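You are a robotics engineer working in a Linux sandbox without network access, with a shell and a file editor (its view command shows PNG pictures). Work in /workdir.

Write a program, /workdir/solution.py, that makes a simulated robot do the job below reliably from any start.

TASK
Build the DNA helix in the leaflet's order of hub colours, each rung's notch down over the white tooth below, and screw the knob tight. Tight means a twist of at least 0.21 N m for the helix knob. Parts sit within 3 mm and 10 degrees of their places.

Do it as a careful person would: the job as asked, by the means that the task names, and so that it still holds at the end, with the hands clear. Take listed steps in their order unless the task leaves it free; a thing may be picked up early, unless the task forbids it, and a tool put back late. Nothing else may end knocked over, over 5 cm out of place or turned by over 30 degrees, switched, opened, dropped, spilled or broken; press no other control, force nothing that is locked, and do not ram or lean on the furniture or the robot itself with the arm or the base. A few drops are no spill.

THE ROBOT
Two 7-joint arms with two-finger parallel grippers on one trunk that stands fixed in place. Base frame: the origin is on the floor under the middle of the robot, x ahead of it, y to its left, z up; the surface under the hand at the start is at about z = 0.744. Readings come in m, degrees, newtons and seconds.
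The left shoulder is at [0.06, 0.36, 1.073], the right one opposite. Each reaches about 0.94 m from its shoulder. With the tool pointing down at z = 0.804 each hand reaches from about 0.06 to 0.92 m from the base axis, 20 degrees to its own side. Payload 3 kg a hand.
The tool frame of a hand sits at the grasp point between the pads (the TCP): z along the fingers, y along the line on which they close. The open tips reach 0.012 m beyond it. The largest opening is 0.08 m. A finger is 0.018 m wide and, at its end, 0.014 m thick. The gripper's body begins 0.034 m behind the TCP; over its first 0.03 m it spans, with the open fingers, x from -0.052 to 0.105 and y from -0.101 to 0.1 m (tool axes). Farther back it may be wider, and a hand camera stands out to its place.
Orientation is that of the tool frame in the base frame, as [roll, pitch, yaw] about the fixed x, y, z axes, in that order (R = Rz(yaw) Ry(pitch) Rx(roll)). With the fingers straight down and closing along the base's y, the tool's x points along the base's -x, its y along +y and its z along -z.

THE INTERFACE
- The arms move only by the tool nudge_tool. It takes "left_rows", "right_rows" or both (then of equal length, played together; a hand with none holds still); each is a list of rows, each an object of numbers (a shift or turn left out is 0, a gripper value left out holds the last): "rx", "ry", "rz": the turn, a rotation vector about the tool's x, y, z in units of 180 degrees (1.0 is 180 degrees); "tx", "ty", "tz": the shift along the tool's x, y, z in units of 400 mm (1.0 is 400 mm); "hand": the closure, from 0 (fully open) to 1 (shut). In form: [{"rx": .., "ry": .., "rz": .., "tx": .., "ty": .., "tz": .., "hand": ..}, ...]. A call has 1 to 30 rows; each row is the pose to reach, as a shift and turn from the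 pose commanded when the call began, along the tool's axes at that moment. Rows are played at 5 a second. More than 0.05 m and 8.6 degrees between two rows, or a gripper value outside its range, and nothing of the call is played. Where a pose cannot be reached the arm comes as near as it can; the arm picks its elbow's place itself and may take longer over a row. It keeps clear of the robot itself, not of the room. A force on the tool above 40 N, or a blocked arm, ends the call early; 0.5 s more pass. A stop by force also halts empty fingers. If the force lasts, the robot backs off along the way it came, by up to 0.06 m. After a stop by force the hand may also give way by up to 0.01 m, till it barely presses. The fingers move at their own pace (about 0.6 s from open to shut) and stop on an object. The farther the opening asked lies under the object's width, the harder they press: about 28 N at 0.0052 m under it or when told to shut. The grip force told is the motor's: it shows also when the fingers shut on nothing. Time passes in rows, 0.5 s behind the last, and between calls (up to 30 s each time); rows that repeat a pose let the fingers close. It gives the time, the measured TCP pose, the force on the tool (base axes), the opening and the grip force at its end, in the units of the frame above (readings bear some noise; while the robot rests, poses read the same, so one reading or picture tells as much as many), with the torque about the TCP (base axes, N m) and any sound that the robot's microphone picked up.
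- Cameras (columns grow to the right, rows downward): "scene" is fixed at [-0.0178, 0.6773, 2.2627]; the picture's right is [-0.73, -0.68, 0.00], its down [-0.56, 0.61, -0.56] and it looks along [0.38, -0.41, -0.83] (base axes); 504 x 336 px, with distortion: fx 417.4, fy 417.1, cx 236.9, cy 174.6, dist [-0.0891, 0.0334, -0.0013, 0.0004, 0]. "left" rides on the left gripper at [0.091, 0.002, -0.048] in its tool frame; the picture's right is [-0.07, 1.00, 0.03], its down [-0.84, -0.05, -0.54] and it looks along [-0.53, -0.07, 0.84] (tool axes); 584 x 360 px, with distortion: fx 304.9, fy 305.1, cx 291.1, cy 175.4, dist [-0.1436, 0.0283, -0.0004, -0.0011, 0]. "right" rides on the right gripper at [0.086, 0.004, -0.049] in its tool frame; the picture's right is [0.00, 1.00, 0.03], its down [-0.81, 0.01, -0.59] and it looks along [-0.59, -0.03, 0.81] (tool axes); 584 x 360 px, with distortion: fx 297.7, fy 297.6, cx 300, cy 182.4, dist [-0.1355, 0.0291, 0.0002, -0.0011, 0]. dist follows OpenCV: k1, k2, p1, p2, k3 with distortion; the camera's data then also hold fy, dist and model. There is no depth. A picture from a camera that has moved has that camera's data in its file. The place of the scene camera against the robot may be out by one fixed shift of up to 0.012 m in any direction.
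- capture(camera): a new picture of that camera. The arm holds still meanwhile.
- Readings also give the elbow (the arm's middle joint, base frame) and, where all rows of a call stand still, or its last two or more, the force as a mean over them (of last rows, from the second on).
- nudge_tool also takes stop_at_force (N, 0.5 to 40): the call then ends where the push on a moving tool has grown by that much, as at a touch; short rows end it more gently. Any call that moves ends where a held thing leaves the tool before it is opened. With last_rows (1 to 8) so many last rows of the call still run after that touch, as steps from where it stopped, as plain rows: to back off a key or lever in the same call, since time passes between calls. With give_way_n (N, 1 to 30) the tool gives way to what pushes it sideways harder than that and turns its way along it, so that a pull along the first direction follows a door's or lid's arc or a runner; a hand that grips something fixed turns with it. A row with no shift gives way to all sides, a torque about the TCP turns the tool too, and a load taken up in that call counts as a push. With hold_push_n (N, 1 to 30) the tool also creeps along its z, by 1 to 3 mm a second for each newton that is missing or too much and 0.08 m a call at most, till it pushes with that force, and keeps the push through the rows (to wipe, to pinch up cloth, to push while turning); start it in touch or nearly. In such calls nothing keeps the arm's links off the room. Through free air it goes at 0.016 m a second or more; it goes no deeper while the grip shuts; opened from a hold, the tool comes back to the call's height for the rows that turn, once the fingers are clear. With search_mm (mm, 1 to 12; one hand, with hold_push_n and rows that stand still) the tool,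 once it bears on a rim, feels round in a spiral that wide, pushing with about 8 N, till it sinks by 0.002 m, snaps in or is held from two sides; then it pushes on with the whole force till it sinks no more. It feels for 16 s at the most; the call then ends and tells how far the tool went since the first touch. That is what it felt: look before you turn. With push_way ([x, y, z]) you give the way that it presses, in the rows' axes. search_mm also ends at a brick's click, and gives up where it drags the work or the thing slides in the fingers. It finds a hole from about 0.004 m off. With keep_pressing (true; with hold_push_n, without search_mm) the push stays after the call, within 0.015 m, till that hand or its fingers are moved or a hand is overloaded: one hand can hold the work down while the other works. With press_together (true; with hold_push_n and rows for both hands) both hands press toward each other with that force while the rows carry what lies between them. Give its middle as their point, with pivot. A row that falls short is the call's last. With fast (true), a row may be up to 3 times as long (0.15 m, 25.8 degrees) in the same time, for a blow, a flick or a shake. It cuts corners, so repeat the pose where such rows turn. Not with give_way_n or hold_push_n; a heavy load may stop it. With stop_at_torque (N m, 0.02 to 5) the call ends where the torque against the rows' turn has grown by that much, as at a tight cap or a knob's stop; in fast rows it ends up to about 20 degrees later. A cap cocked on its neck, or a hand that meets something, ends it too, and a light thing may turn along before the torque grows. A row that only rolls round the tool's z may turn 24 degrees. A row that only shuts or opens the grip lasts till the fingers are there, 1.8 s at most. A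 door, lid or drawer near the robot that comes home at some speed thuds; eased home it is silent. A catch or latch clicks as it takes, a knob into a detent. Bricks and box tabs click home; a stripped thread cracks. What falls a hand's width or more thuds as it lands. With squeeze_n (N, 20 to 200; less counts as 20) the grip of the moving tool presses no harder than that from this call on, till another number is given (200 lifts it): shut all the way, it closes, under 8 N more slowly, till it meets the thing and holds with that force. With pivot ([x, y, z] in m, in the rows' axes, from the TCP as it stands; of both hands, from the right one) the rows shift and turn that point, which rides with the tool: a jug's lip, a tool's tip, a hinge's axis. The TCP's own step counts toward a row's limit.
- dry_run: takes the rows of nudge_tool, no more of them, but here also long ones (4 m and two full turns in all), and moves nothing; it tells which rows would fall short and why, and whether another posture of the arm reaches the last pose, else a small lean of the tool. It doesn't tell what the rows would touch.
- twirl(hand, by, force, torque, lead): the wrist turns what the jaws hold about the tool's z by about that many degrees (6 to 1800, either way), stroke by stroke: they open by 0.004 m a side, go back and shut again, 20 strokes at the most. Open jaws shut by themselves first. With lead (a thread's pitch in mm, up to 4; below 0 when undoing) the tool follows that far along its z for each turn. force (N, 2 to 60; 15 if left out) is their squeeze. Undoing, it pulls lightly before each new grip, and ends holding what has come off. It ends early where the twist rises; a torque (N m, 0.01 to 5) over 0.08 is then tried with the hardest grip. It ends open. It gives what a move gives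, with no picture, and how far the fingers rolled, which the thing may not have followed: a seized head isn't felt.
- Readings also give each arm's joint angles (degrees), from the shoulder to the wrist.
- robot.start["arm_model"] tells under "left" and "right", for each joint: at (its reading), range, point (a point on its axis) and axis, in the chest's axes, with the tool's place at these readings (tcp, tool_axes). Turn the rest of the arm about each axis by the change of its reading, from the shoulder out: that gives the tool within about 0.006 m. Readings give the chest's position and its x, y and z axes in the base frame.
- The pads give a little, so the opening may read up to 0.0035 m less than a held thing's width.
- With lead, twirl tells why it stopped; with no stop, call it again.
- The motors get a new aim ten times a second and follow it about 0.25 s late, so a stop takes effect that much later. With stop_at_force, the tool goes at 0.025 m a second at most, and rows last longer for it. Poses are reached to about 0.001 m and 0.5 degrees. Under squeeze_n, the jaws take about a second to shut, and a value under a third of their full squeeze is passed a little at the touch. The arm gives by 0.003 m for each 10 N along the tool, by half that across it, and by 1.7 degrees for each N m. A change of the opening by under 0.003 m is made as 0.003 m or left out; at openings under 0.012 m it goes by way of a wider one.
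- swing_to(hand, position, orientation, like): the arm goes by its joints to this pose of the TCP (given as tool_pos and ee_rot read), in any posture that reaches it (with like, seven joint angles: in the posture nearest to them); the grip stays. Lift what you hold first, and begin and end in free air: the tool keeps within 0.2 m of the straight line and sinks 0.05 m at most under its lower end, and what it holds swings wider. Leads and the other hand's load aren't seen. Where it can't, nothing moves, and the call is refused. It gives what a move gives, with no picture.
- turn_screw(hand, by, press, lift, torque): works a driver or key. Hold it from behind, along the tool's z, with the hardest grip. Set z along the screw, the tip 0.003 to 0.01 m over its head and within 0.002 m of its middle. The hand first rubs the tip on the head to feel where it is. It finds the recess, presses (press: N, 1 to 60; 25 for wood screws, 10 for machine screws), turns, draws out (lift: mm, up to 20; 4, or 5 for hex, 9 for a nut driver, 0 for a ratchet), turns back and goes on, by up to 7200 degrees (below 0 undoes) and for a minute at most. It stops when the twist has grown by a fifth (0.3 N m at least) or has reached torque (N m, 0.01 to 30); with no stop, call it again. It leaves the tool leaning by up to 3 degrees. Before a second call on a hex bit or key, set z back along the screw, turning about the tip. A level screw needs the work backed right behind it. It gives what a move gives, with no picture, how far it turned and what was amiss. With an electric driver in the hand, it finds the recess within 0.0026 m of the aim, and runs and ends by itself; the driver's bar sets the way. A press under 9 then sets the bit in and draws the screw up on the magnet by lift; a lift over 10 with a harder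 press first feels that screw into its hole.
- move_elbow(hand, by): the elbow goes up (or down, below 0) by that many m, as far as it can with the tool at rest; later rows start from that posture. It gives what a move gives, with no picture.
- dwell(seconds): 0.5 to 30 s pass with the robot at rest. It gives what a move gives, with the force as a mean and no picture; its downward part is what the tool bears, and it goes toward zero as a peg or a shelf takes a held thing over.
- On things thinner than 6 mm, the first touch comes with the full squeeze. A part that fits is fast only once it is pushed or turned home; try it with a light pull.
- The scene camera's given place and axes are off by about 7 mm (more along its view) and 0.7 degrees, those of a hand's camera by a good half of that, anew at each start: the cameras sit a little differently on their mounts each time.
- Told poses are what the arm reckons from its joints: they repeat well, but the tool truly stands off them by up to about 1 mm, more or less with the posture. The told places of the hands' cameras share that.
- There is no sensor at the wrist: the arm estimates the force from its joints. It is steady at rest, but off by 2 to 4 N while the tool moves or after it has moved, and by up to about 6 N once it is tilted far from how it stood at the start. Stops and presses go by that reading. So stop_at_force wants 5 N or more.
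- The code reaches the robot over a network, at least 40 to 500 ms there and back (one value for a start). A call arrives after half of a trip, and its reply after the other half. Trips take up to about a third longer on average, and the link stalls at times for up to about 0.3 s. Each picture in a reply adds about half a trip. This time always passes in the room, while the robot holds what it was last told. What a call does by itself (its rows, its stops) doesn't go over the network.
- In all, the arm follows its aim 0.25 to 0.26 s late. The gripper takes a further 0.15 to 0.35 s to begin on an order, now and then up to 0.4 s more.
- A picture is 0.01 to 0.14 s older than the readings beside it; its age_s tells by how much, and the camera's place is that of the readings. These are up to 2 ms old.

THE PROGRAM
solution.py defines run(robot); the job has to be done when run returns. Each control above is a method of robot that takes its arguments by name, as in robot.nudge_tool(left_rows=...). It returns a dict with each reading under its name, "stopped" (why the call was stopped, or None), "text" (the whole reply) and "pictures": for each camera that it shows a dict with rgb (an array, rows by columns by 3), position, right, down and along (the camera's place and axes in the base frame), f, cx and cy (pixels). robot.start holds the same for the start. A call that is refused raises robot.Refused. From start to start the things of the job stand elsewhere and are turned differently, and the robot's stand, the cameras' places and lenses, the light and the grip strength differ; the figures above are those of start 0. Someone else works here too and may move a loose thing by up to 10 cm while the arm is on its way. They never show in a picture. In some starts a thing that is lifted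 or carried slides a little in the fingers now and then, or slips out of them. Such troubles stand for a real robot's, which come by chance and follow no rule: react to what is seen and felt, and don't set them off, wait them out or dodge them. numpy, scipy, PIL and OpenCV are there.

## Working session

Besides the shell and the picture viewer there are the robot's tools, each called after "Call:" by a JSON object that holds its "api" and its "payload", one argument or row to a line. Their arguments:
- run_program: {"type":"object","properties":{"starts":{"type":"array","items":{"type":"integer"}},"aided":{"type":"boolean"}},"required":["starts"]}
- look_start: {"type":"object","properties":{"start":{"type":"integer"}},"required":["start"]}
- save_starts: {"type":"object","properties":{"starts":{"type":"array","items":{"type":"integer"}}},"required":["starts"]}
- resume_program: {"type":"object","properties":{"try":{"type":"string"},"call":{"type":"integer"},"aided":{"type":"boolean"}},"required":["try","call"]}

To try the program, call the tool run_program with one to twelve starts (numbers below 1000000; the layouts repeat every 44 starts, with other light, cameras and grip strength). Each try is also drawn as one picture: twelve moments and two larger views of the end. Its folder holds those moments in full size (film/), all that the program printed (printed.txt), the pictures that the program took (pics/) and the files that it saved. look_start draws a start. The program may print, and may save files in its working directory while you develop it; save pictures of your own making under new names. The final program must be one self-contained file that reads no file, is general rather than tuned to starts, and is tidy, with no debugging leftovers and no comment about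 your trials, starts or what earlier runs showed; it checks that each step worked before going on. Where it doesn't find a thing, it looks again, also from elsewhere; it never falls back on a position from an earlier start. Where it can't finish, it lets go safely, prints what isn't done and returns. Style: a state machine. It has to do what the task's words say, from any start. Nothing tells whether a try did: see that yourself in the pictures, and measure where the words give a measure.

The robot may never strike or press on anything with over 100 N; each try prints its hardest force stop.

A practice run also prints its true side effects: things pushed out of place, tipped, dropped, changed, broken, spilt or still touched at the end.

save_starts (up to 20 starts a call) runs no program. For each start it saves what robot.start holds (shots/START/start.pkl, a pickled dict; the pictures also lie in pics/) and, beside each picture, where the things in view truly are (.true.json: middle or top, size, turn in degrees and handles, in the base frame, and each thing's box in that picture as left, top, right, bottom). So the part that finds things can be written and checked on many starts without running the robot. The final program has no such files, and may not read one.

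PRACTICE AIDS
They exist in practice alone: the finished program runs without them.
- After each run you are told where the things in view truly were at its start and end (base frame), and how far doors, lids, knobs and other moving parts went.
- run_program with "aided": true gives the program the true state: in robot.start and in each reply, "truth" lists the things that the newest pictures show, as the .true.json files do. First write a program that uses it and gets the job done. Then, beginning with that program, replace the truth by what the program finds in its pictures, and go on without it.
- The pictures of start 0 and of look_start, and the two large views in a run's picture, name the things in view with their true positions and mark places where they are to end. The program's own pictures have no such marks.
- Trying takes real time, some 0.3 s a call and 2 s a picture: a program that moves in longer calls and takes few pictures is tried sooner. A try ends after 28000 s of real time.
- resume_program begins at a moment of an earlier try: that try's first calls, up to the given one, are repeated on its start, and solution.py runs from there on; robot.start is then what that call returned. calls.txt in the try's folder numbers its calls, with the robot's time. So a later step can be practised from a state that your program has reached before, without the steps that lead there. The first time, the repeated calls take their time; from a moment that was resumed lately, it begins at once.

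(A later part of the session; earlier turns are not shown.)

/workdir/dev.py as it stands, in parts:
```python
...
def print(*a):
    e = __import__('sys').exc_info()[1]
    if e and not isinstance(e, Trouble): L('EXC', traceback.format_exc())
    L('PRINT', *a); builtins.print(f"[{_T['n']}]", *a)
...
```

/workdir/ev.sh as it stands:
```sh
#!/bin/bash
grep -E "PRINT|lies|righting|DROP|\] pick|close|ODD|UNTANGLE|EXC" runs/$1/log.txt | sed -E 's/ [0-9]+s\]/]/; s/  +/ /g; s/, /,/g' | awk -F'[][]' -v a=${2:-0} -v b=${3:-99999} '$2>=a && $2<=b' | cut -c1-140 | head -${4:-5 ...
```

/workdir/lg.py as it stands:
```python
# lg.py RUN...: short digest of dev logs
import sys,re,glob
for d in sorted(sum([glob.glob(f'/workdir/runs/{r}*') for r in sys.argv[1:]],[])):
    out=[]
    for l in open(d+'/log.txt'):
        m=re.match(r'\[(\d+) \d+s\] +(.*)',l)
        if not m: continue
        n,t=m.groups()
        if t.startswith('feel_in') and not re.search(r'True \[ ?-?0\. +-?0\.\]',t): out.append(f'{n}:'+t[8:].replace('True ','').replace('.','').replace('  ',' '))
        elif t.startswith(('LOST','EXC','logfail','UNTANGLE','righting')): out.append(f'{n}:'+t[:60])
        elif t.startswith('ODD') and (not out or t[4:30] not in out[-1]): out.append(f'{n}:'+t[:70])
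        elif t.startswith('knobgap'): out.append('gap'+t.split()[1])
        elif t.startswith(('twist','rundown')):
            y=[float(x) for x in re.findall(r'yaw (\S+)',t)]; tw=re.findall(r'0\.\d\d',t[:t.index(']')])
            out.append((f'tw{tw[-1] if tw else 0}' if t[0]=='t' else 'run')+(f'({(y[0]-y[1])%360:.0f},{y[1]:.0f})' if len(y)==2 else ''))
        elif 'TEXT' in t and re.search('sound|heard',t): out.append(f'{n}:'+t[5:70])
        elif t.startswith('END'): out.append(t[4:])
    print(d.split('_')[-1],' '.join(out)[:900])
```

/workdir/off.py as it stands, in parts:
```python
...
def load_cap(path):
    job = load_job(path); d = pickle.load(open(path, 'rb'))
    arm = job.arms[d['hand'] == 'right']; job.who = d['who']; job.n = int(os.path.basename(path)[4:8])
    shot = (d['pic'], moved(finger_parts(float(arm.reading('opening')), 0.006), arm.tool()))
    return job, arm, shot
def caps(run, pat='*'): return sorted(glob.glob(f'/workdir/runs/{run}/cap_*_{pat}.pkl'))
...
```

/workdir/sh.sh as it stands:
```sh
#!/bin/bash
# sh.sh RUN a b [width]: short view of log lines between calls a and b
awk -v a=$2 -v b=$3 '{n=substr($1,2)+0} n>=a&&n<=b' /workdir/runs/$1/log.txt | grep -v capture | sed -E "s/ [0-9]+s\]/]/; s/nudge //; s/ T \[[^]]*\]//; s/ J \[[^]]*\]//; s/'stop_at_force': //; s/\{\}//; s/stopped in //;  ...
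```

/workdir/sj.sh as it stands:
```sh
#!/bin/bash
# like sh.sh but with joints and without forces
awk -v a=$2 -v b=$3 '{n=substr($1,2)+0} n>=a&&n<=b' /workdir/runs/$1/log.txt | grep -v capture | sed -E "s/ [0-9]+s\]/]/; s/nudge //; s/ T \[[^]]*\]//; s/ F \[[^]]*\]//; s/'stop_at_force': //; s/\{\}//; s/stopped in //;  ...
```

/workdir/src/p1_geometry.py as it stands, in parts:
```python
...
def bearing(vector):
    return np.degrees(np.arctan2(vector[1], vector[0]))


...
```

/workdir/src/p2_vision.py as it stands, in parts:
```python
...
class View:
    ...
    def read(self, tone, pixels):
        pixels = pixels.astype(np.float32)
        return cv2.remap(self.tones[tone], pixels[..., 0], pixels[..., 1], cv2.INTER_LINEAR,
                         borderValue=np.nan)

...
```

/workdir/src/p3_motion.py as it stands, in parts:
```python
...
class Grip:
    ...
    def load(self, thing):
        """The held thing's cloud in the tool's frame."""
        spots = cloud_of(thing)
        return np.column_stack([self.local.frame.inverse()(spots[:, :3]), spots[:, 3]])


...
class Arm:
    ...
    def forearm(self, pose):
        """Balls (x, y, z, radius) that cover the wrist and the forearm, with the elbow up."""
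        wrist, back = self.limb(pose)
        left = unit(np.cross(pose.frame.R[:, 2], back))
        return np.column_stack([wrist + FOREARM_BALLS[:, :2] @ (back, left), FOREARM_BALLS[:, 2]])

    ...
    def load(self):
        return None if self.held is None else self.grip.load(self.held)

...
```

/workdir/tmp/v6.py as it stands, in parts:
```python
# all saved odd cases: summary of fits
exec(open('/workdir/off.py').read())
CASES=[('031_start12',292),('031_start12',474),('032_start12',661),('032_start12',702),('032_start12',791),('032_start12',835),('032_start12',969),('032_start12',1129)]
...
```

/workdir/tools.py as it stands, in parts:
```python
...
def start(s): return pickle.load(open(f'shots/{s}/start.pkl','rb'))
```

Call:
{"api": "run_program", "payload": {
  "starts": [20,21,22,26,28,29,30,31,33,34,36,38],
  "aided": true
}}

```text
start 20: the program ran to its end; ended at 2175 s after 1130 calls; force stops 0; side effects: none; picture: runs/034_start20/film.png
truly, at the start (base frame, m): helix stand middle [0.666, -0.039, 0.842], turned 172.0 degrees; helix rung middle [0.643, 0.162, 0.76], turned -103.0 degrees; helix rung middle [0.746, -0.224, 0.76], turned -77.0 degrees; helix rung middle [0.724, 0.164, 0.76], turned 71.0 degrees; helix rung middle [0.786, 0.13, 0.76], turned 83.0 degrees; helix rung middle [0.747, 0.302, 0.76], turned 86.0 degrees; helix rung middle [0.761, -0.363, 0.76], turned 94.0 degrees; helix rung middle [0.661, 0.303, 0.76], turned -91.0 degrees; helix rung middle [0.682, -0.369, 0.76], turned -66.0 degrees; helix rung middle [0.669, -0.216, 0.76], turned -71.0 degrees; helix rung middle [0.813, -0.236, 0.76], turned 89.0 degrees; helix knob middle [0.824, -0.377, 0.761], turned 10.0 degrees; left rung tray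 middle [0.728, 0.225, 0.754], turned -98.0 degrees; right rung tray middle [0.742, -0.297, 0.754], turned -85.0 degrees
truly, at the end (base frame, m): helix stand middle [0.667, -0.038, 0.842], turned 171.0 degrees; helix rung middle [0.666, -0.038, 0.782], turned 173.0 degrees; helix rung middle [0.666, -0.038, 0.887], turned 65.0 degrees; helix rung middle [0.666, -0.039, 0.812], turned -115.0 degrees; helix rung middle [0.666, -0.038, 0.827], turned -78.0 degrees; helix rung middle [0.666, -0.039, 0.842], turned -42.0 degrees; helix rung middle [0.666, -0.038, 0.857], turned -10.0 degrees; helix rung middle [0.666, -0.039, 0.872], turned 29.0 degrees; helix rung middle [0.666, -0.039, 0.797], turned -150.0 degrees; helix rung middle [0.667, -0.038, 0.902], turned 100.0 degrees; helix rung middle [0.666, -0.038, 0.917], turned 136.0 degrees; helix knob middle [0.667, -0.038, 0.933], turned -28.0 degrees
[87] The leaflet's order: red, blue, green, yellow, yellow, red, green, blue, red, yellow
[486] FETCH: the left arm was stopped: stopped in row 20 (left hand): the held thing left the tool; the commanded pose is now the measured one
[1130] The helix is built, and the knob took a twist of 0.33 N m.
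calls 1130 clock 2174.5

start 21: the program ran to its end; ended at 2114 s after 1141 calls; force stops 0; side effects: none; picture: runs/034_start21/film.png
truly, at the start (base frame, m): helix stand middle [0.626, -0.004, 0.836], turned -30.0 degrees; helix rung middle [0.667, -0.224, 0.754], turned 86.0 degrees; helix rung middle [0.751, -0.209, 0.754], turned -90.0 degrees; helix rung middle [0.716, 0.32, 0.754], turned -130.0 degrees; helix rung middle [0.635, 0.143, 0.754], turned -76.0 degrees; helix rung middle [0.608, -0.252, 0.754], turned 76.0 degrees; helix rung middle [0.779, 0.147, 0.754], turned 85.0 degrees; helix rung middle [0.631, 0.291, 0.754], turned -76.0 degrees; helix rung middle [0.713, 0.136, 0.754], turned 95.0 degrees; helix rung middle [0.697, -0.349, 0.754], turned -46.0 degrees; helix rung middle [0.637, -0.39, 0.754], turned -64.0 degrees; helix knob middle [0.826, -0.294, 0.751], turned 175.0 degrees; right rung tray middle [0.688, -0.293, 0.748], turned -80.0 degrees; left rung tray middle [0.701, 0.23, 0.748], turned -91.0 degrees
truly, at the end (base frame, m): helix stand middle [0.626, -0.004, 0.836], turned -30.0 degrees; helix rung middle [0.626, -0.004, 0.776], turned -30.0 degrees; helix rung middle [0.626, -0.004, 0.791], turned 6.0 degrees; helix rung middle [0.626, -0.004, 0.865], turned -175.0 degrees; helix rung middle [0.626, -0.004, 0.82], turned 77.0 degrees; helix rung middle [0.626, -0.003, 0.91], turned -68.0 degrees; helix rung middle [0.626, -0.003, 0.895], turned -104.0 degrees; helix rung middle [0.626, -0.003, 0.806], turned 42.0 degrees; helix rung middle [0.626, -0.003, 0.88], turned -139.0 degrees; helix rung middle [0.626, -0.004, 0.85], turned 149.0 degrees; helix rung middle [0.626, -0.004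, 0.835], turned 113.0 degrees; helix knob middle [0.626, -0.004, 0.926], turned -155.0 degrees
[87] The leaflet's order: red, blue, green, yellow, yellow, red, green, blue, red, yellow
[286] THREAD: the left arm does not get to [0.695 0.003 0.865]
[537] FETCH: the yellow rung did not come into the hand
[1141] The helix is built, and the knob took a twist of 0.40 N m.
calls 1141 clock 2113.7

start 22: the program ran to its end; ended at 2181 s after 1143 calls; force stops 0; side effects: none; picture: runs/034_start22/film.png
truly, at the start (base frame, m): helix stand middle [0.719, -0.105, 0.836], turned -88.0 degrees; helix rung middle [0.634, -0.434, 0.754], turned 70.0 degrees; helix rung middle [0.751, -0.325, 0.754], turned 94.0 degrees; helix rung middle [0.823, -0.326, 0.754], turned 76.0 degrees; helix rung middle [0.718, -0.466, 0.754], turned -115.0 degrees; helix rung middle [0.782, 0.192, 0.754], turned -160.0 degrees; helix rung middle [0.821, 0.055, 0.754], turned 77.0 degrees; helix rung middle [0.661, 0.055, 0.754], turned -98.0 degrees; helix rung middle [0.675, -0.297, 0.754], turned 67.0 degrees; helix rung middle [0.678, 0.221, 0.754], turned -119.0 degrees; helix rung middle [0.746, 0.081, 0.754], turned 76.0 degrees; helix knob middle [0.862, -0.514, 0.751], turned -60.0 degrees; right rung tray middle [0.732, -0.376, 0.749], turned -103.0 degrees; left rung tray middle [0.743, 0.136, 0.749], turned -90.0 degrees
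truly, at the end (base frame, m): helix stand middle [0.72, -0.103, 0.836], turned -91.0 degrees; helix rung middle [0.719, -0.103, 0.851], turned 92.0 degrees; helix rung middle [0.719, -0.103, 0.881], turned 162.0 degrees; helix rung middle [0.719, -0.102, 0.866], turned 126.0 degrees; helix rung middle [0.719, -0.103, 0.911], turned -126.0 degrees; helix rung middle [0.719, -0.103, 0.836], turned 53.0 degrees; helix rung middle [0.719, -0.102, 0.896], turned -162.0 degrees; helix rung middle [0.72, -0.102, 0.806], turned -19.0 degrees; helix rung middle [0.72, -0.103, 0.791], turned -55.0 degrees; helix rung middle [0.719, -0.103, 0.776], turned -90.0 degrees; helix rung middle [0.719, -0.103, 0.821], turned 18.0 degrees; helix knob middle [0.72, -0.103, 0.927], turned -105.0 degrees
[87] The leaflet's order: red, blue, green, yellow, yellow, red, green, blue, red, yellow
[294] ALIGN: the green rung has slid in the fingers
[511] FETCH: the right arm was stopped: stopped in row 4 (right hand): the held thing left the tool; the commanded pose is now the measured one
[1143] The helix is built, and the knob took a twist of 0.32 N m.
calls 1143 clock 2181.4

start 26: the simulator could not run this start; take another

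start 28: the program ran to its end; ended at 1814 s after 977 calls; force stops 0; side effects: none; picture: runs/034_start28/film.png
truly, at the start (base frame, m): helix stand middle [0.712, 0.026, 0.831], turned 97.0 degrees; helix rung middle [0.656, 0.196, 0.749], turned -78.0 degrees; helix rung middle [0.745, 0.198, 0.749], turned -33.0 degrees; helix rung middle [0.861, -0.169, 0.749], turned 105.0 degrees; helix rung middle [0.777, -0.311, 0.749], turned -90.0 degrees; helix rung middle [0.7, 0.34, 0.749], turned 81.0 degrees; helix rung middle [0.571, 0.118, 0.745], turned 116.0 degrees; helix rung middle [0.611, 0.357, 0.749], turned -72.0 degrees; helix rung middle [0.788, -0.162, 0.749], turned 100.0 degrees; helix rung middle [0.724, -0.181, 0.749], turned 111.0 degrees; helix rung middle [0.713, -0.318, 0.749], turned 83.0 degrees; helix knob middle [0.853, -0.34, 0.75], turned 6.0 degrees; left rung tray middle [0.704, 0.276, 0.744], turned -81.0 degrees; helix leaflet middle [1.008, 0.065, 0.869], turned -81.0 degrees; right rung tray middle [0.79, -0.237, 0.744], turned -88.0 degrees
truly, at the end (base frame, m): helix stand middle [0.713, 0.026, 0.831], turned 97.0 degrees; helix rung middle [0.712, 0.026, 0.771], turned 93.0 degrees; helix rung middle [0.712, 0.026, 0.876], turned -16.0 degrees; helix rung middle [0.713, 0.026, 0.861], turned -52.0 degrees; helix rung middle [0.713, 0.026, 0.831], turned -123.0 degrees; helix rung middle [0.712, 0.025, 0.816], turned -160.0 degrees; helix rung middle [0.712, 0.026, 0.891], turned 20.0 degrees; helix rung middle [0.712, 0.026, 0.801], turned 165.0 degrees; helix rung middle [0.712, 0.026, 0.786], turned 129.0 degrees; helix rung middle [0.713, 0.026, 0.846], turned -88.0 degrees; helix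 rung middle [0.713, 0.026, 0.906], turned 56.0 degrees; helix knob middle [0.713, 0.026, 0.922], turned -45.0 degrees
[88] The leaflet's order: red, blue, green, yellow, yellow, red, green, blue, red, yellow
[977] The helix is built, and the knob took a twist of 0.32 N m.
calls 977 clock 1814.0

start 29: the program ran to its end; ended at 1941 s after 1002 calls; force stops 0; side effects: none; picture: runs/034_start29/film.png
truly, at the start (base frame, m): helix stand middle [0.697, -0.158, 0.826], turned 89.0 degrees; helix rung middle [0.674, -0.336, 0.744], turned -53.0 degrees; helix rung middle [0.687, 0.046, 0.744], turned -109.0 degrees; helix rung middle [0.759, 0.041, 0.744], turned 70.0 degrees; helix rung middle [0.616, 0.041, 0.744], turned -99.0 degrees; helix rung middle [0.66, 0.202, 0.744], turned 92.0 degrees; helix rung middle [0.711, -0.491, 0.744], turned -79.0 degrees; helix rung middle [0.74, -0.321, 0.744], turned -73.0 degrees; helix rung middle [0.782, -0.472, 0.744], turned 111.0 degrees; helix rung middle [0.73, 0.175, 0.744], turned -89.0 degrees; helix rung middle [0.814, -0.309, 0.744], turned -58.0 degrees; helix knob middle [0.846, -0.486, 0.745], turned 19.0 degrees; left rung tray middle [0.697, 0.108, 0.739], turned -105.0 degrees; right rung tray middle [0.757, -0.394, 0.739], turned -77.0 degrees
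truly, at the end (base frame, m): helix stand middle [0.698, -0.158, 0.826], turned 89.0 degrees; helix rung middle [0.697, -0.158, 0.886], turned 10.0 degrees; helix rung middle [0.697, -0.158, 0.871], turned -25.0 degrees; helix rung middle [0.697, -0.158, 0.856], turned -61.0 degrees; helix rung middle [0.697, -0.158, 0.826], turned -133.0 degrees; helix rung middle [0.697, -0.158, 0.811], turned -169.0 degrees; helix rung middle [0.698, -0.157, 0.766], turned 86.0 degrees; helix rung middle [0.697, -0.158, 0.796], turned 156.0 degrees; helix rung middle [0.697, -0.158, 0.781], turned 120.0 degrees; helix rung middle [0.697, -0.158, 0.841], turned -97.0 degrees; helix rung middle [0.697, -0.158, 0.901], turned 46.0 degrees; helix knob middle [0.698, -0.158, 0.917], turned -53.0 degrees
[87] The leaflet's order: red, blue, green, yellow, yellow, red, green, blue, red, yellow
[1002] The helix is built, and the knob took a twist of 0.35 N m.
calls 1002 clock 1940.9

start 30: the program ran to its end; ended at 1868 s after 887 calls; force stops 0; side effects: none; picture: runs/034_start30/film.png
truly, at the start (base frame, m): helix stand middle [0.666, -0.037, 0.838], turned -5.0 degrees; helix rung middle [0.745, -0.264, 0.756], turned 82.0 degrees; helix rung middle [0.749, 0.117, 0.756], turned -101.0 degrees; helix rung middle [0.638, -0.391, 0.756], turned 86.0 degrees; helix rung middle [0.57, -0.359, 0.756], turned -88.0 degrees; helix rung middle [0.817, 0.089, 0.756], turned 58.0 degrees; helix rung middle [0.819, 0.247, 0.756], turned 49.0 degrees; helix rung middle [0.674, 0.168, 0.756], turned 62.0 degrees; helix rung middle [0.683, -0.238, 0.756], turned 91.0 degrees; helix rung middle [0.606, -0.232, 0.756], turned -96.0 degrees; helix rung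 middle [0.728, 0.284, 0.756], turned -122.0 degrees; helix knob middle [0.711, -0.436, 0.757], turned 129.0 degrees; right rung tray middle [0.656, -0.305, 0.75], turned -106.0 degrees; left rung tray middle [0.78, 0.194, 0.75], turned -115.0 degrees
truly, at the end (base frame, m): helix stand middle [0.67, -0.04, 0.838], turned -6.0 degrees; helix rung middle [0.67, -0.04, 0.778], turned -6.0 degrees; helix rung middle [0.67, -0.04, 0.793], turned 29.0 degrees; helix rung middle [0.67, -0.04, 0.808], turned 66.0 degrees; helix rung middle [0.57, -0.359, 0.756], turned -88.0 degrees; helix rung middle [0.817, 0.089, 0.756], turned 58.0 degrees; helix rung middle [0.819, 0.247, 0.756], turned 49.0 degrees; helix rung middle [0.674, 0.168, 0.756], turned 62.0 degrees; helix rung middle [0.683, -0.238, 0.756], turned 91.0 degrees; helix rung middle [0.606, -0.232, 0.756], turned -96.0 degrees; helix rung middle [0.728, 0.284, 0.756], turned -122.0 degrees; helix knob middle [0.711, -0.436, 0.757], turned 129.0 degrees
[111] The leaflet's order: red, blue, green, yellow, yellow, red, green, blue, red, yellow
[378] FETCH: the yellow rung did not come into the hand
[444] FETCH: the left arm was stopped: stopped in row 2 (left hand): the arm was blocked (forearm on something outside); the commanded pose is now the measured one
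[509] FETCH: the left arm does not get to [0.801 0.06  0.788]
[512] RECOVER: the left arm was stopped: stopped in row 2 (left hand): the arm was blocked (forearm on something outside); the commanded pose is now the measured one
[574] FETCH: the left arm was stopped: stopped in row 2 (left hand): the arm was blocked (forearm on something outside); the commanded pose is now the measured one
[647] FETCH: the yellow rung did not come into the hand
[718] FETCH: the left arm does not get to [0.8   0.06  0.788]
[799] FETCH: the yellow rung did not come into the hand
[884] FETCH: the left arm was stopped: stopped in row 2 (left hand): the arm was blocked (forearm on something outside); the commanded pose is now the measured one
[887] Not done: 7 rungs are still to be set, and the knob is not tight.
calls 887 clock 1867.7

start 31: the program ran to its end; ended at 1852 s after 978 calls; force stops 0; side effects: none; picture: runs/034_start31/film.png
truly, at the start (base frame, m): helix stand middle [0.721, -0.006, 0.833], turned -66.0 degrees; helix rung middle [0.71, -0.161, 0.751], turned 92.0 degrees; helix rung middle [0.676, -0.338, 0.751], turned 75.0 degrees; helix rung middle [0.776, -0.186, 0.751], turned 92.0 degrees; helix rung middle [0.677, 0.344, 0.751], turned 137.0 degrees; helix rung middle [0.829, -0.183, 0.751], turned 94.0 degrees; helix rung middle [0.756, -0.315, 0.751], turned 87.0 degrees; helix rung middle [0.746, 0.21, 0.751], turned -74.0 degrees; helix rung middle [0.675, 0.196, 0.751], turned 94.0 degrees; helix rung middle [0.587, 0.336, 0.751], turned 133.0 degrees; helix rung middle [0.609, 0.189, 0.751], turned -81.0 degrees; helix knob middle [0.834, -0.373, 0.752], turned -60.0 degrees; left rung tray middle [0.664, 0.255, 0.745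], turned -81.0 degrees; helix leaflet middle [0.951, 0.126, 0.87], turned -83.0 degrees; right rung tray middle [0.766, -0.26, 0.745], turned -98.0 degrees
truly, at the end (base frame, m): helix stand middle [0.722, -0.006, 0.833], turned -66.0 degrees; helix rung middle [0.722, -0.006, 0.892], turned -139.0 degrees; helix rung middle [0.722, -0.007, 0.788], turned -30.0 degrees; helix rung middle [0.722, -0.007, 0.863], turned 149.0 degrees; helix rung middle [0.722, -0.006, 0.833], turned 78.0 degrees; helix rung middle [0.722, -0.006, 0.907], turned -104.0 degrees; helix rung middle [0.722, -0.006, 0.848], turned 113.0 degrees; helix rung middle [0.722, -0.006, 0.803], turned 8.0 degrees; helix rung middle [0.721, -0.006, 0.877], turned -175.0 degrees; helix rung middle [0.722, -0.006, 0.773], turned -65.0 degrees; helix rung middle [0.722, -0.007, 0.818], turned 42.0 degrees; helix knob middle [0.722, -0.006, 0.923], turned -82.0 degrees
[87] The leaflet's order: red, blue, green, yellow, yellow, red, green, blue, red, yellow
[349] FETCH: the yellow rung did not come into the hand
[978] The helix is built, and the knob took a twist of 0.31 N m.
calls 978 clock 1852.2

start 33: the program ran to its end; ended at 2535 s after 1194 calls; force stops 0; side effects: none; picture: runs/034_start33/film.png
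truly, at the start (base frame, m): helix stand middle [0.639, 0.001, 0.837], turned 3.0 degrees; helix rung middle [0.7, -0.206, 0.755], turned 115.0 degrees; helix rung middle [0.631, -0.244, 0.755], turned -73.0 degrees; helix rung middle [0.792, -0.312, 0.755], turned -2.0 degrees; helix rung middle [0.693, -0.367, 0.755], turned 90.0 degrees; helix rung middle [0.615, 0.335, 0.755], turned -97.0 degrees; helix rung middle [0.722, 0.146, 0.755], turned -106.0 degrees; helix rung middle [0.684, 0.301, 0.755], turned -84.0 degrees; helix rung middle [0.668, 0.165, 0.755], turned 83.0 degrees; helix rung middle [0.602, 0.19, 0.755], turned 100.0 degrees; helix rung middle [0.774, -0.202, 0.755], turned 118.0 degrees; helix knob middle [0.87, -0.218, 0.752], turned -42.0 degrees; left rung tray middle [0.673, 0.239, 0.75], turned -94.0 degrees; right rung tray middle [0.736, -0.275, 0.75], turned -69.0 degrees
truly, at the end (base frame, m): helix stand middle [0.64, 0.001, 0.837], turned 3.0 degrees; helix rung middle [0.64, 0.0, 0.852], turned -178.0 degrees; helix rung middle [0.64, 0.001, 0.882], turned -107.0 degrees; helix rung middle [0.64, 0.001, 0.867], turned -143.0 degrees; helix rung middle [0.64, 0.001, 0.912], turned -35.0 degrees; helix rung middle [0.64, 0.0, 0.822], turned 110.0 degrees; helix rung middle [0.64, 0.0, 0.777], turned 3.0 degrees; helix rung middle [0.64, 0.0, 0.807], turned 74.0 degrees; helix rung middle [0.64, 0.0, 0.792], turned 38.0 degrees; helix rung middle [0.64, 0.001, 0.897], turned -72.0 degrees; helix rung middle [0.64, 0.0, 0.837], turned 146.0 degrees; helix knob middle [0.64, 0.001, 0.928], turned -82.0 degrees
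[87] The leaflet's order: red, blue, green, yellow, yellow, red, green, blue, red, yellow
[855] THREAD: the knob has slid in the fingers
[1194] The helix is built, and the knob took a twist of 0.31 N m.
calls 1194 clock 2534.7

start 34: the simulator could not run this start; take another

start 36: the simulator could not run this start; take another

start 38: the simulator could not run this start; take another
```

```bash
cd /workdir; ls runs | grep 034; python lg.py 034 2>&1 | cut -c1-400; ./ev.sh 034_start30 330 900
```

```text
034_start20
034_start21
034_start22
034_start26
034_start28
034_start29
034_start30
034_start31
034_start33
034_start34
034_start36
034_start38
start20 269:UNTANGLE left 486:LOST green rung 0.0 824:33 [-1 0] gap6.69 run(49,172) gap-0.11 tw0.12(290,172) gap-0.39 tw0.16(175,172) gap-0.79 tw0.32(161,171) gap-0.9 cpu 103
start21 177:33 [1 0] 262:UNTANGLE left gap7.21 run(307,-30) gap-0.27 tw0.39(235,-30) gap-0.37 cpu 160
start22 512:LOST red rung 0.0 628:11 [1 0] 646:UNTANGLE left gap7.42 run(359,-89) gap-0.31 tw0.32(346,-91) gap-0.31 cpu 110
start26 
start28 gap6.88 run(21,97) gap-0.36 tw0.13(261,97) gap-0.29 906:UNTANGLE right tw0.32(218,97) gap-0.83 cpu 95
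start29 770:33 [-1 0] gap6.79 run(75,89) gap-0.44 tw0.17(314,89) gap-0.89 tw0.34(218,89) gap-0.84 cpu 102
start30 248:UNTANGLE left 375:LOST yellow rung 0.0 cpu 392
start31 299:UNTANGLE left 677:UNTANGLE left gap7.23 run(62,-66) gap-0.47 tw0.30(344,-66) gap-0.51 cpu 108
start33 727:UNTANGLE left gap6.68 run(140,3) gap-0.36 tw0.05(22,3) gap-0.71 tw0.23(281,3) gap-0.85 tw0.30(275,3) gap-0.89 cpu 112
start34 
start36 
start38 
[364] close yellow [0.818 0.0887 0.7465] 57.3 0 0 true [0.817,0.089,0.756] yaw 58.0 tilt 0 z [0.746,0.765]
[378] pick False left w 0.0114 tilt -15.0 op 0.028 cost 0.25 true [0.817,0.089,0.756] yaw 58.0 tilt 0 z [0.746,0.765]
[378] PRINT FETCH: the yellow rung did not come into the hand
[437] lies 4 0.71 [0.8185 0.0889 0.754 ] 58 -0.8 -2.1 letters 2.15
[437] close yellow [0.8185 0.0889 0.7465] 58.3 0 0 true [0.817,0.089,0.756] yaw 58.0 tilt 0 z [0.746,0.765]
[444] PRINT FETCH: the left arm was stopped: stopped in row 2 (left hand): the arm was blocked (forearm on something outside); the commanded
[497] lies 4 0.72 [0.8185 0.0887 0.7541] 58 -0.6 -1.9 letters 2.08
[497] close yellow [0.8185 0.0887 0.7465] 58.5 0 0 true [0.817,0.089,0.756] yaw 58.0 tilt 0 z [0.746,0.765]
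[509] PRINT FETCH: the left arm does not get to [0.801 0.06 0.788]
[512] PRINT RECOVER: the left arm was stopped: stopped in row 2 (left hand): the arm was blocked (forearm on something outside); the command
[567] lies 4 0.73 [0.8182 0.0888 0.7542] 58 -0.8 -1.7 letters 2.12
[567] close yellow [0.8182 0.0888 0.7465] 58.2 0 0 true [0.817,0.089,0.756] yaw 58.0 tilt 0 z [0.746,0.765]
[574] PRINT FETCH: the left arm was stopped: stopped in row 2 (left hand): the arm was blocked (forearm on something outside); the commanded
[627] lies 4 0.73 [0.8183 0.0888 0.7542] 58 -0.4 -2.0 letters 2.09
[627] close yellow [0.8183 0.0888 0.7465] 58.1 0 0 true [0.817,0.089,0.756] yaw 58.0 tilt 0 z [0.746,0.765]
[647] pick False left w 0.0114 tilt -15.0 op 0.028 cost 0.25 true [0.817,0.089,0.756] yaw 58.0 tilt 0 z [0.746,0.765]
[647] PRINT FETCH: the yellow rung did not come into the hand
[704] lies 4 0.7 [0.8183 0.0889 0.7542] 58 -0.0 -1.6 letters 2.18
[704] close yellow [0.8183 0.0889 0.7465] 57.7 0 0 true [0.817,0.089,0.756] yaw 58.0 tilt 0 z [0.746,0.765]
[718] PRINT FETCH: the left arm does not get to [0.8 0.06 0.788]
[780] lies 4 0.71 [0.8183 0.0888 0.7543] 58 -0.5 -2.4 letters 2.17
[780] close yellow [0.8183 0.0888 0.7465] 58.3 0 0 true [0.817,0.089,0.756] yaw 58.0 tilt 0 z [0.746,0.765]
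[799] pick False left w 0.0114 tilt -15.0 op 0.028 cost 0.25 true [0.817,0.089,0.756] yaw 58.0 tilt 0 z [0.746,0.765]
[799] PRINT FETCH: the yellow rung did not come into the hand
[877] lies 4 0.71 [0.8183 0.0889 0.7542] 58 -0.4 -1.2 letters 2.08
[877] close yellow [0.8183 0.0889 0.7465] 57.8 0 0 true [0.817,0.089,0.756] yaw 58.0 tilt 0 z [0.746,0.765]
[884] PRINT FETCH: the left arm was stopped: stopped in row 2 (left hand): the arm was blocked (forearm on something outside); the commanded
[887] PRINT Not done: 7 rungs are still to be set,and the knob is not tight.
```

```bash
cd /workdir && ./sj.sh 034_start30 362 378 200; echo; ./sj.sh 034_start30 436 445 200; echo; ./sj.sh 034_start21 272 292 200
```

```text
[362] l 16 [0.7773,0.0996,0.8584] [-179.9,4.9,160.1] op 0.0801 J [7,52,18,74,-17,51,8] 
[364] close yellow [0.818 0.0887 0.7465] 57.3 0 0 true [0.817,0.089,0.756] yaw 58.0 tilt 0 z [0.746,0.765]
[367] l 15 [0.7997,0.0585,0.8112] [-179.9,-14.8,57.0] op 0.0282 J [16,70,21,47,-38,66,-84] 
[368] l 2 [0.7996,0.0585,0.8112] [-179.9,-14.8,57.1] op 0.0282 J [16,70,21,47,-38,66,-84] 
[369] l 2 [0.7995,0.0603,0.8118] [179.9,-15.3,57.1] op 0.0282 J [15,70,20,49,-38,65,-84] 
[371] fit still_there d [0.8 0.7 0. ] [ 0. 0. -0.] sup 0.62 396 | at [0.8178 0.0898 0.7465] 57.3 true [0.817,0.089,0.756] yaw 58.0 tilt 0 z [0.746,0.765]
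[372] l 2 [0.7997,0.0605,0.7879] [179.9,-15.3,57.1] op 0.0282 J [16,73,20,46,-38,64,-84] 
[373] l 10 {8.0} [0.8031,0.058,0.7764] [178.7,-15.1,57.7] op 0.0282 J [17,76,19,43,-38,63,-84] 
[375] LOST yellow rung 0.0
[378] l 6 [0.8042,0.0584,0.8234] [178.6,-15.1,57.5] op 0.0279 J [15,69,20,49,-37,64,-84] 
[378] pick False left w 0.0114 tilt -15.0 op 0.028 cost 0.25 true [0.817,0.089,0.756] yaw 58.0 tilt 0 z [0.746,0.765]
[378] PRINT FETCH: the yellow rung did not come into the hand
[378] STATE recover level 3

[437] lies 4 0.71 [0.8185 0.0889 0.754 ] 58 -0.8 -2.1 letters 2.15
[437] close yellow [0.8185 0.0889 0.7465] 58.3 0 0 true [0.817,0.089,0.756] yaw 58.0 tilt 0 z [0.746,0.765]
[438] r 11 [0.3799,-0.4503,1.0727] [180.0,0.1,180.0] op 0.0796 J [-12,-40,-3,155,-2,65,-14] 
[441] l 27 [0.8004,0.0609,0.812] [-179.7,-15.0,58.3] op 0.0284 J [26,69,-2,48,-15,63,-90] 
[443] fit still_there d [0.3 0.4 0. ] [ 0. 0. -0.4] sup 0.51 395 | at [0.8183 0.0894 0.7465] 57.9 true [0.817,0.089,0.756] yaw 58.0 tilt 0 z [0.746,0.765]
[444] l 2 [0.7995,0.0595,0.794] [-179.8,-14.9,58.4] op 0.0284 J [26,71,-2,46,-15,62,-89] STOP row 2 arm was blocked (forearm on something outside); the comm 
[444] PRINT FETCH: the left arm was stopped: row 2 arm was blocked (forearm on something outside); the commanded pose is now the measured one
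[444] STATE recover level 3
[445] l 2 {8.0} [0.7997,0.0593,0.7943] [-179.8,-14.9,58.4] op 0.0284 J [26,71,-2,46,-15,62,-89] 

[272] l 14 {6.0} [0.6614,-0.0004,0.9406] [179.9,27.0,6.0] op 0.0113 J [24,55,6,52,10,96,-147] 
[272] feel_in 33 True [0. 0.]
[274] fit sight_held d [ 0.1 0. -0.3] [ 0. 0.4 -0. ] sup 0.79 119 | at [ 0.6261 -0.0043 0.9243] 6.0 true [0.626,-0.004,0.933] yaw 6.0 tilt 0 z [0.924,0.943]
[275] l 4 [0.6612,-0.0007,0.9348] [179.9,27.0,6.0] op 0.0113 J [24,55,6,53,10,95,-147] 
[276] l 8 {6.0} [0.6611,-0.0003,0.9261] [179.9,27.0,6.0] op 0.0113 J [24,55,6,53,10,94,-147] 
[276] feel_in 11 True [0. 0.]
[277] l 26 {8.0} [0.661,-0.0007,0.8057] [179.9,27.0,5.9] op 0.0113 J [23,64,6,54,9,84,-149] 
[278] l 10 {6.0} [0.661,-0.0006,0.7982] [179.8,27.0,5.9] op 0.0113 J [23,65,7,54,9,84,-149] 
[281] l 8 [0.6873,0.0023,0.8499] [179.9,27.1,6.0] op 0.0265 J [24,78,6,24,8,102,-148] 
[282] l 2 [0.687,0.0025,0.85] [179.9,27.1,6.0] op 0.0265 J [24,77,6,24,8,102,-148] 
[283] l 3 [0.6883,0.0032,0.8537] [179.8,27.1,6.0] op 0.0265 J [24,76,6,25,8,101,-148] 
[284] l 2 [0.6882,0.0031,0.8539] [179.8,27.0,6.0] op 0.0265 J [24,76,6,25,8,101,-148] 
[285] l 3 [0.6884,0.0043,0.855] [179.8,27.1,6.0] op 0.0265 J [24,76,6,25,8,102,-148] 
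[286] l 2 [0.6883,0.0041,0.8553] [179.8,27.1,6.0] op 0.0265 J [24,76,6,26,9,101,-148] 
[286] PRINT THREAD: the left arm does not get to [0.695 0.003 0.865]
[286] STATE recover level 1
[287] l 2 {8.0} [0.6883,0.0041,0.8554] [179.8,27.1,6.0] op 0.0265 J [24,76,6,26,9,101,-148] 
[288] r 2 {8.0} [0.6292,-0.1826,1.0704] [179.8,31.8,-84.1] op 0.0283 J [49,11,-42,111,43,68,-108] 
[289] l 26 [0.3793,0.4492,1.073] [179.9,0.2,180.0] op 0.0265 J [-9,-40,-6,155,-4,65,-12] 
[290] r 15 [0.3792,-0.4484,1.0703] [179.7,-0.1,179.9] op 0.0283 J [5,-42,-19,155,-13,66,-4] 
[290] STATE survey level 1
[291] l 10 [0.5595,0.1689,1.1163] [179.7,-18.1,-180.0] op 0.0265 J [5,7,15,101,4,90,19] 
```

View /workdir/runs/034_start30/film.png

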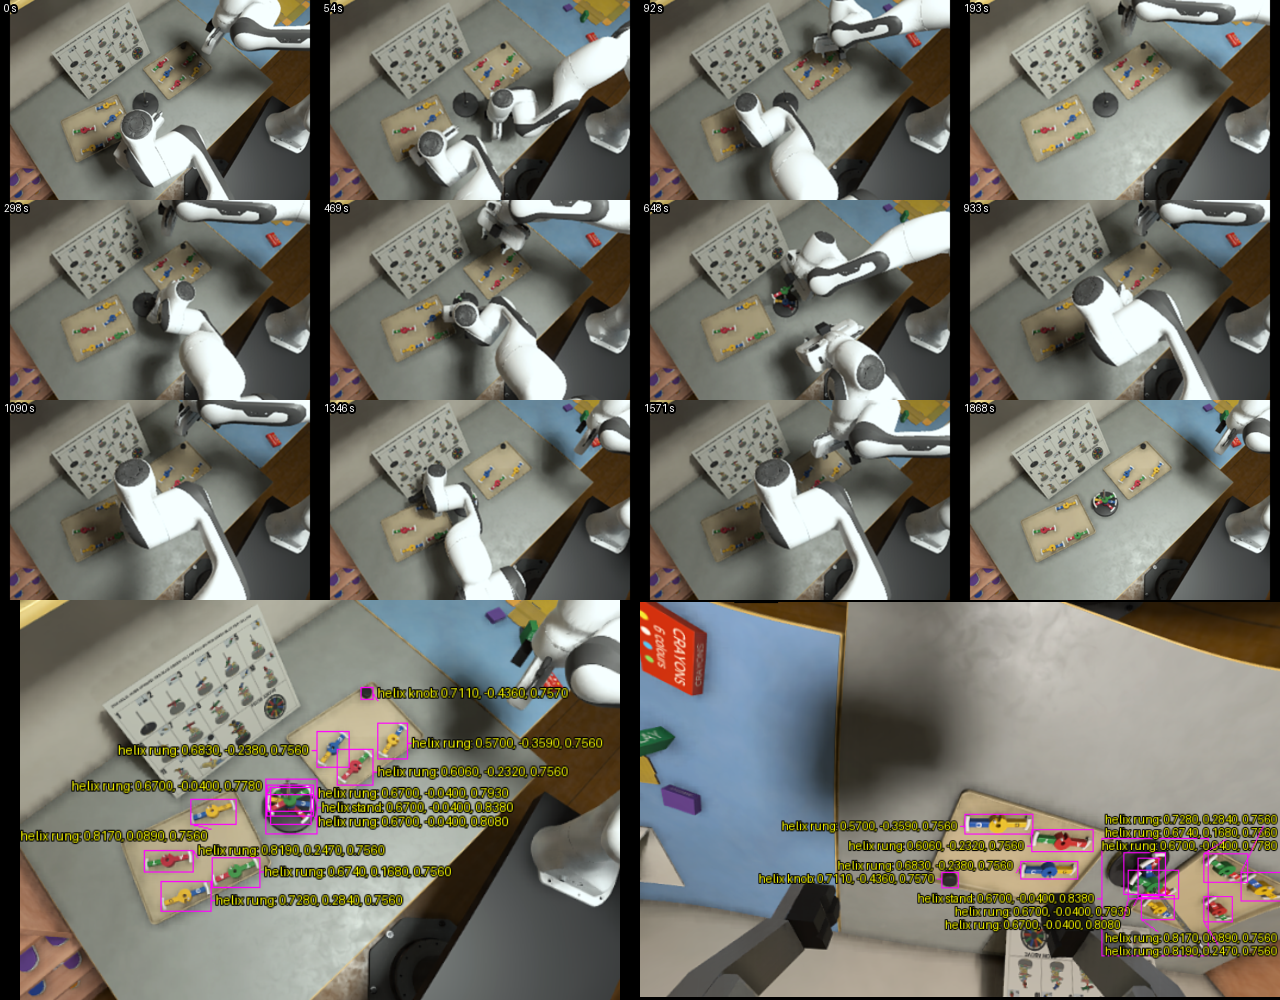

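```bash
cd /workdir && grep -E "header|tooth|stock" runs/034_start30/log.txt | cut -c1-170; cat > tmp/q1.py <<'EOF'
exec(open('/workdir/off.py').read())
j,a,s=load_cap(caps('034_start30')[[int(os.path.basename(f)[4:8]) for f in caps('034_start30')].index(443)])
print(j.room.sheet.p,bearing(j.room.sheet.R[:,0]))
print(a.aim, a.forearm(a.aim))
for f in caps('034_start30')[::3]:
    d=pickle.load(open(f,'rb'))
    for t in d['truth']:
        if 'leaflet' in t['name']: print(f[-30:],t); break
    else: continue
    break
print(sorted({(t['name'],tuple(t['centre'])) for f in caps('034_start30')[::4] for t in pickle.load(open(f,'rb'))['truth'] if 'stand' in t['name']}))
EOF
python tmp/q1.py
```

```text
[14 13s] stock True 9 rungs 2 trays; stand [ 0.6677 -0.0443  0.744 ] knob [ 0.7076 -0.4349  0.748 ] true [0.711, -0.436, 0.757] yaw 129.0 tilt 0 z [0.746, 0.767]
[80 115s] stock False 9 rungs 2 trays; stand [ 0.6667 -0.0371  0.7425] knob [ 0.7123 -0.4358  0.7465] true [0.711, -0.436, 0.757] yaw 129.0 tilt 0 z [0.746, 0.767]
[92 143s] stock False 9 rungs 2 trays; stand [ 0.6667 -0.0371  0.7425] knob [ 0.7121 -0.4359  0.7465] true [0.711, -0.436, 0.757] yaw 129.0 tilt 0 z [0.746, 0.767]
[104 174s] stock True 10 rungs 2 trays; stand [ 0.6667 -0.0371  0.7425] knob [ 0.7122 -0.4358  0.7465] true [0.711, -0.436, 0.757] yaw 129.0 tilt 0 z [0.746, 0.767]
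[108 197s] header ('rbgyyrgbry', array([ 1.0105, -0.1138,  0.997 ]))
[111 201s] header ('rbgyyrgbry', array([ 1.0106, -0.1132,  0.997 ]))
[123 219s] stock False 9 rungs 2 trays; stand [ 0.6667 -0.0371  0.7425] knob [ 0.7124 -0.4359  0.7465] true [0.711, -0.436, 0.757] yaw 129.0 tilt 0 z [0.746, 0.767]
[135 245s] stock False 9 rungs 2 trays; stand [ 0.6667 -0.0371  0.7425] knob [ 0.7121 -0.436   0.7465] true [0.711, -0.436, 0.757] yaw 129.0 tilt 0 z [0.746, 0.767]
[147 283s] stock True 10 rungs 2 trays; stand [ 0.6667 -0.0371  0.7425] knob [ 0.7123 -0.4359  0.7465] true [0.711, -0.436, 0.757] yaw 129.0 tilt 0 z [0.746, 0.767]
[168 331s] tooth -5.0 6 [ 0.6663 -0.0376  0.7425] [0.666, -0.037, 0.838] yaw -5.0 tilt 0 z [0.742, 0.933]
[397 786s] stock False 6 rungs 2 trays; stand [ 0.6663 -0.0373  0.7425] knob [ 0.7123 -0.4359  0.7465] true [0.711, -0.436, 0.757] yaw 129.0 tilt 0 z [0.746, 0.767]
[411 811s] stock False 6 rungs 2 trays; stand [ 0.6663 -0.0373  0.7425] knob [ 0.7121 -0.4361  0.7465] true [0.711, -0.436, 0.757] yaw 129.0 tilt 0 z [0.746, 0.767]
[424 844s] stock True 7 rungs 2 trays; stand [ 0.6663 -0.0373  0.7425] knob [ 0.7122 -0.436   0.7465] true [0.711, -0.436, 0.757] yaw 129.0 tilt 0 z [0.746, 0.767]
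[461 923s] stock False 6 rungs 2 trays; stand [ 0.6663 -0.0373  0.7425] knob [ 0.7124 -0.4356  0.7465] true [0.711, -0.436, 0.757] yaw 129.0 tilt 0 z [0.746, 0.767]
[473 946s] stock False 6 rungs 2 trays; stand [ 0.6663 -0.0373  0.7425] knob [ 0.7121 -0.4359  0.7465] true [0.711, -0.436, 0.757] yaw 129.0 tilt 0 z [0.746, 0.767]
[485 982s] stock True 7 rungs 2 trays; stand [ 0.6663 -0.0373  0.7425] knob [ 0.7123 -0.4358  0.7465] true [0.711, -0.436, 0.757] yaw 129.0 tilt 0 z [0.746, 0.767]
[529 1074s] stock False 6 rungs 2 trays; stand [ 0.6663 -0.0373  0.7425] knob [ 0.7123 -0.4358  0.7465] true [0.711, -0.436, 0.757] yaw 129.0 tilt 0 z [0.746, 0.767]
[541 1097s] stock False 6 rungs 2 trays; stand [ 0.6663 -0.0373  0.7425] knob [ 0.7121 -0.4359  0.7465] true [0.711, -0.436, 0.757] yaw 129.0 tilt 0 z [0.746, 0.767]
[553 1131s] stock True 7 rungs 2 trays; stand [ 0.6663 -0.0373  0.7425] knob [ 0.7121 -0.4358  0.7465] true [0.711, -0.436, 0.757] yaw 129.0 tilt 0 z [0.746, 0.767]
[591 1235s] stock False 6 rungs 2 trays; stand [ 0.6663 -0.0373  0.7425] knob [ 0.7123 -0.4358  0.7465] true [0.711, -0.436, 0.757] yaw 129.0 tilt 0 z [0.746, 0.767]
[603 1258s] stock False 6 rungs 2 trays; stand [ 0.6663 -0.0373  0.7425] knob [ 0.7121 -0.4359  0.7465] true [0.711, -0.436, 0.757] yaw 129.0 tilt 0 z [0.746, 0.767]
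[615 1291s] stock True 7 rungs 2 trays; stand [ 0.6663 -0.0373  0.7425] knob [ 0.7121 -0.4358  0.7465] true [0.711, -0.436, 0.757] yaw 129.0 tilt 0 z [0.746, 0.767]
[664 1393s] stock False 6 rungs 2 trays; stand [ 0.6663 -0.0373  0.7425] knob [ 0.7123 -0.4357  0.7465] true [0.711, -0.436, 0.757] yaw 129.0 tilt 0 z [0.746, 0.767]
[676 1416s] stock False 6 rungs 2 trays; stand [ 0.6663 -0.0373  0.7425] knob [ 0.7121 -0.4359  0.7465] true [0.711, -0.436, 0.757] yaw 129.0 tilt 0 z [0.746, 0.767]
[690 1452s] stock True 7 rungs 2 trays; stand [ 0.6663 -0.0373  0.7425] knob [ 0.7122 -0.4358  0.7465] true [0.711, -0.436, 0.757] yaw 129.0 tilt 0 z [0.746, 0.767]
[739 1546s] stock False 6 rungs 2 trays; stand [ 0.6663 -0.0373  0.7425] knob [ 0.7124 -0.4356  0.7465] true [0.711, -0.436, 0.757] yaw 129.0 tilt 0 z [0.746, 0.767]
[753 1571s] stock False 6 rungs 2 trays; stand [ 0.6663 -0.0373  0.7425] knob [ 0.712  -0.4358  0.7465] true [0.711, -0.436, 0.757] yaw 129.0 tilt 0 z [0.746, 0.767]
[768 1607s] stock True 7 rungs 2 trays; stand [ 0.6663 -0.0373  0.7425] knob [ 0.7122 -0.4357  0.7465] true [0.711, -0.436, 0.757] yaw 129.0 tilt 0 z [0.746, 0.767]
[816 1708s] stock False 6 rungs 2 trays; stand [ 0.671  -0.0396  0.7425] knob [ 0.7123 -0.4359  0.7465] true [0.711, -0.436, 0.757] yaw 129.0 tilt 0 z [0.746, 0.767]
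[828 1731s] stock False 6 rungs 2 trays; stand [ 0.671  -0.0396  0.7425] knob [ 0.712  -0.436   0.7465] true [0.711, -0.436, 0.757] yaw 129.0 tilt 0 z [0.746, 0.767]
[840 1763s] stock True 7 rungs 2 trays; stand [ 0.671  -0.0396  0.7425] knob [ 0.712  -0.4359  0.7465] true [0.711, -0.436, 0.757] yaw 129.0 tilt 0 z [0.746, 0.767]
[ 1.0106 -0.1132  0.997 ] -11.0
Pose(p=array([0.8008, 0.0603, 0.8117]), yaw=np.float64(-121.68155965864634), tilt=np.float64(-15.0), roll=np.float64(0.0)) [[0.6945 0.0551 1.0099 0.075 ]
 [0.7329 0.1222 1.0306 0.075 ]
 [0.6831 0.1514 1.0475 0.065 ]
 [0.6237 0.164  1.0593 0.065 ]
 [0.5523 0.1555 1.0647 0.075 ]
 [0.477  0.1596 1.0752 0.08  ]
 [0.4161 0.1889 1.0935 0.08  ]
 [0.3552 0.2182 1.1117 0.08  ]]
30/cap_0033_calibrate_left.pkl {'name': 'helix leaflet', 'centre': [0.971, -0.106, 0.875], 'size': [0.42, 0.193, 0.265], 'yaw': -101.0, 'tilt': 0, 'foot_top_z': [0.742, 1.008]}
[('helix stand', (0.666, -0.038, 0.838)), ('helix stand', (0.666, -0.037, 0.838)), ('helix stand', (0.668, -0.039, 0.838)), ('helix stand', (0.67, -0.04, 0.838))]
```

```bash
cd /workdir && ls runs/034_start30/film shots/30/pics; grep -nE "^\[[0-9]+ (93[0-5]|108[89]|109[01]|134[4-7])s\]" runs/034_start30/log.txt | cut -c1-200; python - <<'EOF'
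import pickle
d=pickle.load(open('/workdir/shots/30/start.pkl','rb'))
for s in ('left','right'):
    print(s)
    m=d['arm_model'][s]
    for k,v in m.items():
        if isinstance(v,list) and isinstance(v[0],dict):
            for j in v: print('  ',j)
        else: print('  ',k,v)
EOF
```

```text
runs/034_start30/film:
00_0s.png
01_54s.png
02_92s.png
03_193s.png
04_298s.png
05_469s.png
06_648s.png
07_933s.png
08_1090s.png
09_1346s.png
10_1571s.png
11_1868s.png

shots/30/pics:
000_left.json
000_left.png
000_left.true.json
000_right.json
000_right.png
000_right.true.json
000_scene.json
000_scene.png
000_scene.true.json
556:[462 933s]     nudge l 6 {} [0.4807, 0.0849, 1.119] [-180.0, -18.1, -155.0] F [-0.2, -1.8, 0.8] T [0.1, -0.15, -0.03] op 0.0801 J [23, -3, 5, 114, 15, 81, 49]  
557:[463 934s]     nudge l 1 {} [0.4811, 0.0851, 1.1188] [179.9, -18.2, -155.1] F [-0.3, -1.9, 0.8] T [0.11, -0.16, -0.03] op 0.0801 J [23, -3, 5, 114, 15, 81, 49]  
558:[464 934s]   capture left 106
639:[533 1088s]     nudge l 4 {} [0.5604, 0.0843, 1.1167] [179.8, -2.9, -154.8] F [-2.2, -0.6, 0.0] T [-0.02, -0.25, -0.1] op 0.0796 J [18, 4, 10, 107, 2, 71, 53]  
640:[534 1089s]     nudge l 1 {} [0.5603, 0.0844, 1.117] [179.9, -2.9, -154.8] F [-2.2, -0.4, 0.1] T [-0.04, -0.23, -0.1] op 0.0796 J [18, 4, 10, 107, 2, 71, 53]  
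641:[535 1089s]   capture left 124
762:[638 1344s]     nudge l 2 {} [0.8017, 0.06, 0.7912] [179.7, -15.1, 58.4] F [-0.5, -1.3, -0.9] T [0.11, -0.14, 0.24] op 0.0275 J [24, 72, 3, 46, -20, 62, -88]  
763:[639 1346s]     nudge l 2 {} [0.801, 0.06, 0.7889] [179.6, -14.8, 58.1] F [-0.2, -1.3, -1.0] T [0.14, -0.16, 0.25] op 0.0275 J [24, 72, 3, 46, -20, 61, -88]  
764:[640 1347s]     nudge l 2 {} [0.8011, 0.0599, 0.7889] [179.6, -14.8, 58.1] F [-0.1, -1.3, -1.0] T [0.15, -0.16, 0.25] op 0.0275 J [24, 72, 3, 46, -20, 61, -88]  
left
   at [19.11, -3.72, 5.39, 130.41, 0.47, 53.13, 24.36]
   range [[-164.0, 164.0], [-99.0, 99.0], [-164.0, 164.0], [6.0, 174.0], [-164.0, 164.0], [-33.0, 179.0], [-209.0, 119.0]]
   point [[0.06, 0.36, 0.0], [0.06, 0.36, 0.0], [0.0407, 0.3667, 0.3153], [0.1156, 0.3325, 0.3207], [0.441, 0.1854, 0.1572], [0.441, 0.1854, 0.1572], [0.5215, 0.1491, 0.0505]]
   axis [[0.0, 0.0, -1.0], [0.3274, 0.9449, 0.0], [0.0612, -0.0212, -0.9979], [0.4146, 0.91, 0.0061], [-0.731, 0.329, 0.5978], [0.4101, 0.912, -0.0005], [-0.0022, 0.0016, 1.0]]
   slides [False, False, False, False, False, False, False]
   tcp [0.5217, 0.149, -0.0495]
   tool_axes [[-1.0, -0.0026, -0.0022], [-0.0026, 1.0, -0.0016], [0.0022, -0.0016, -1.0]]
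right
   at [-0.66, -12.79, 4.33, 132.33, 1.11, 60.41, 2.88]
   range [[-164.0, 164.0], [-99.0, 99.0], [-164.0, 164.0], [6.0, 174.0], [-164.0, 164.0], [-33.0, 179.0], [-209.0, 119.0]]
   point [[0.06, -0.36, 0.0], [0.06, -0.36, 0.0], [-0.01, -0.3592, 0.3082], [0.0703, -0.3539, 0.3264], [0.4444, -0.3326, 0.2086], [0.4444, -0.3326, 0.2086], [0.5323, -0.3279, 0.1017]]
   axis [[0.0, 0.0, 1.0], [0.0115, 0.9999, 0.0], [-0.2214, 0.0025, 0.9752], [-0.0621, 0.9979, -0.0167], [0.8686, 0.0458, -0.4934], [-0.0526, 0.9986, 0.0002], [0.0004, 0.0002, -1.0]]
   slides [False, False, False, False, False, False, False]
   tcp [0.5324, -0.3279, 0.0017]
   tool_axes [[-1.0, -0.0024, -0.0004], [-0.0024, 1.0, 0.0002], [0.0004, 0.0002, -1.0]]
```

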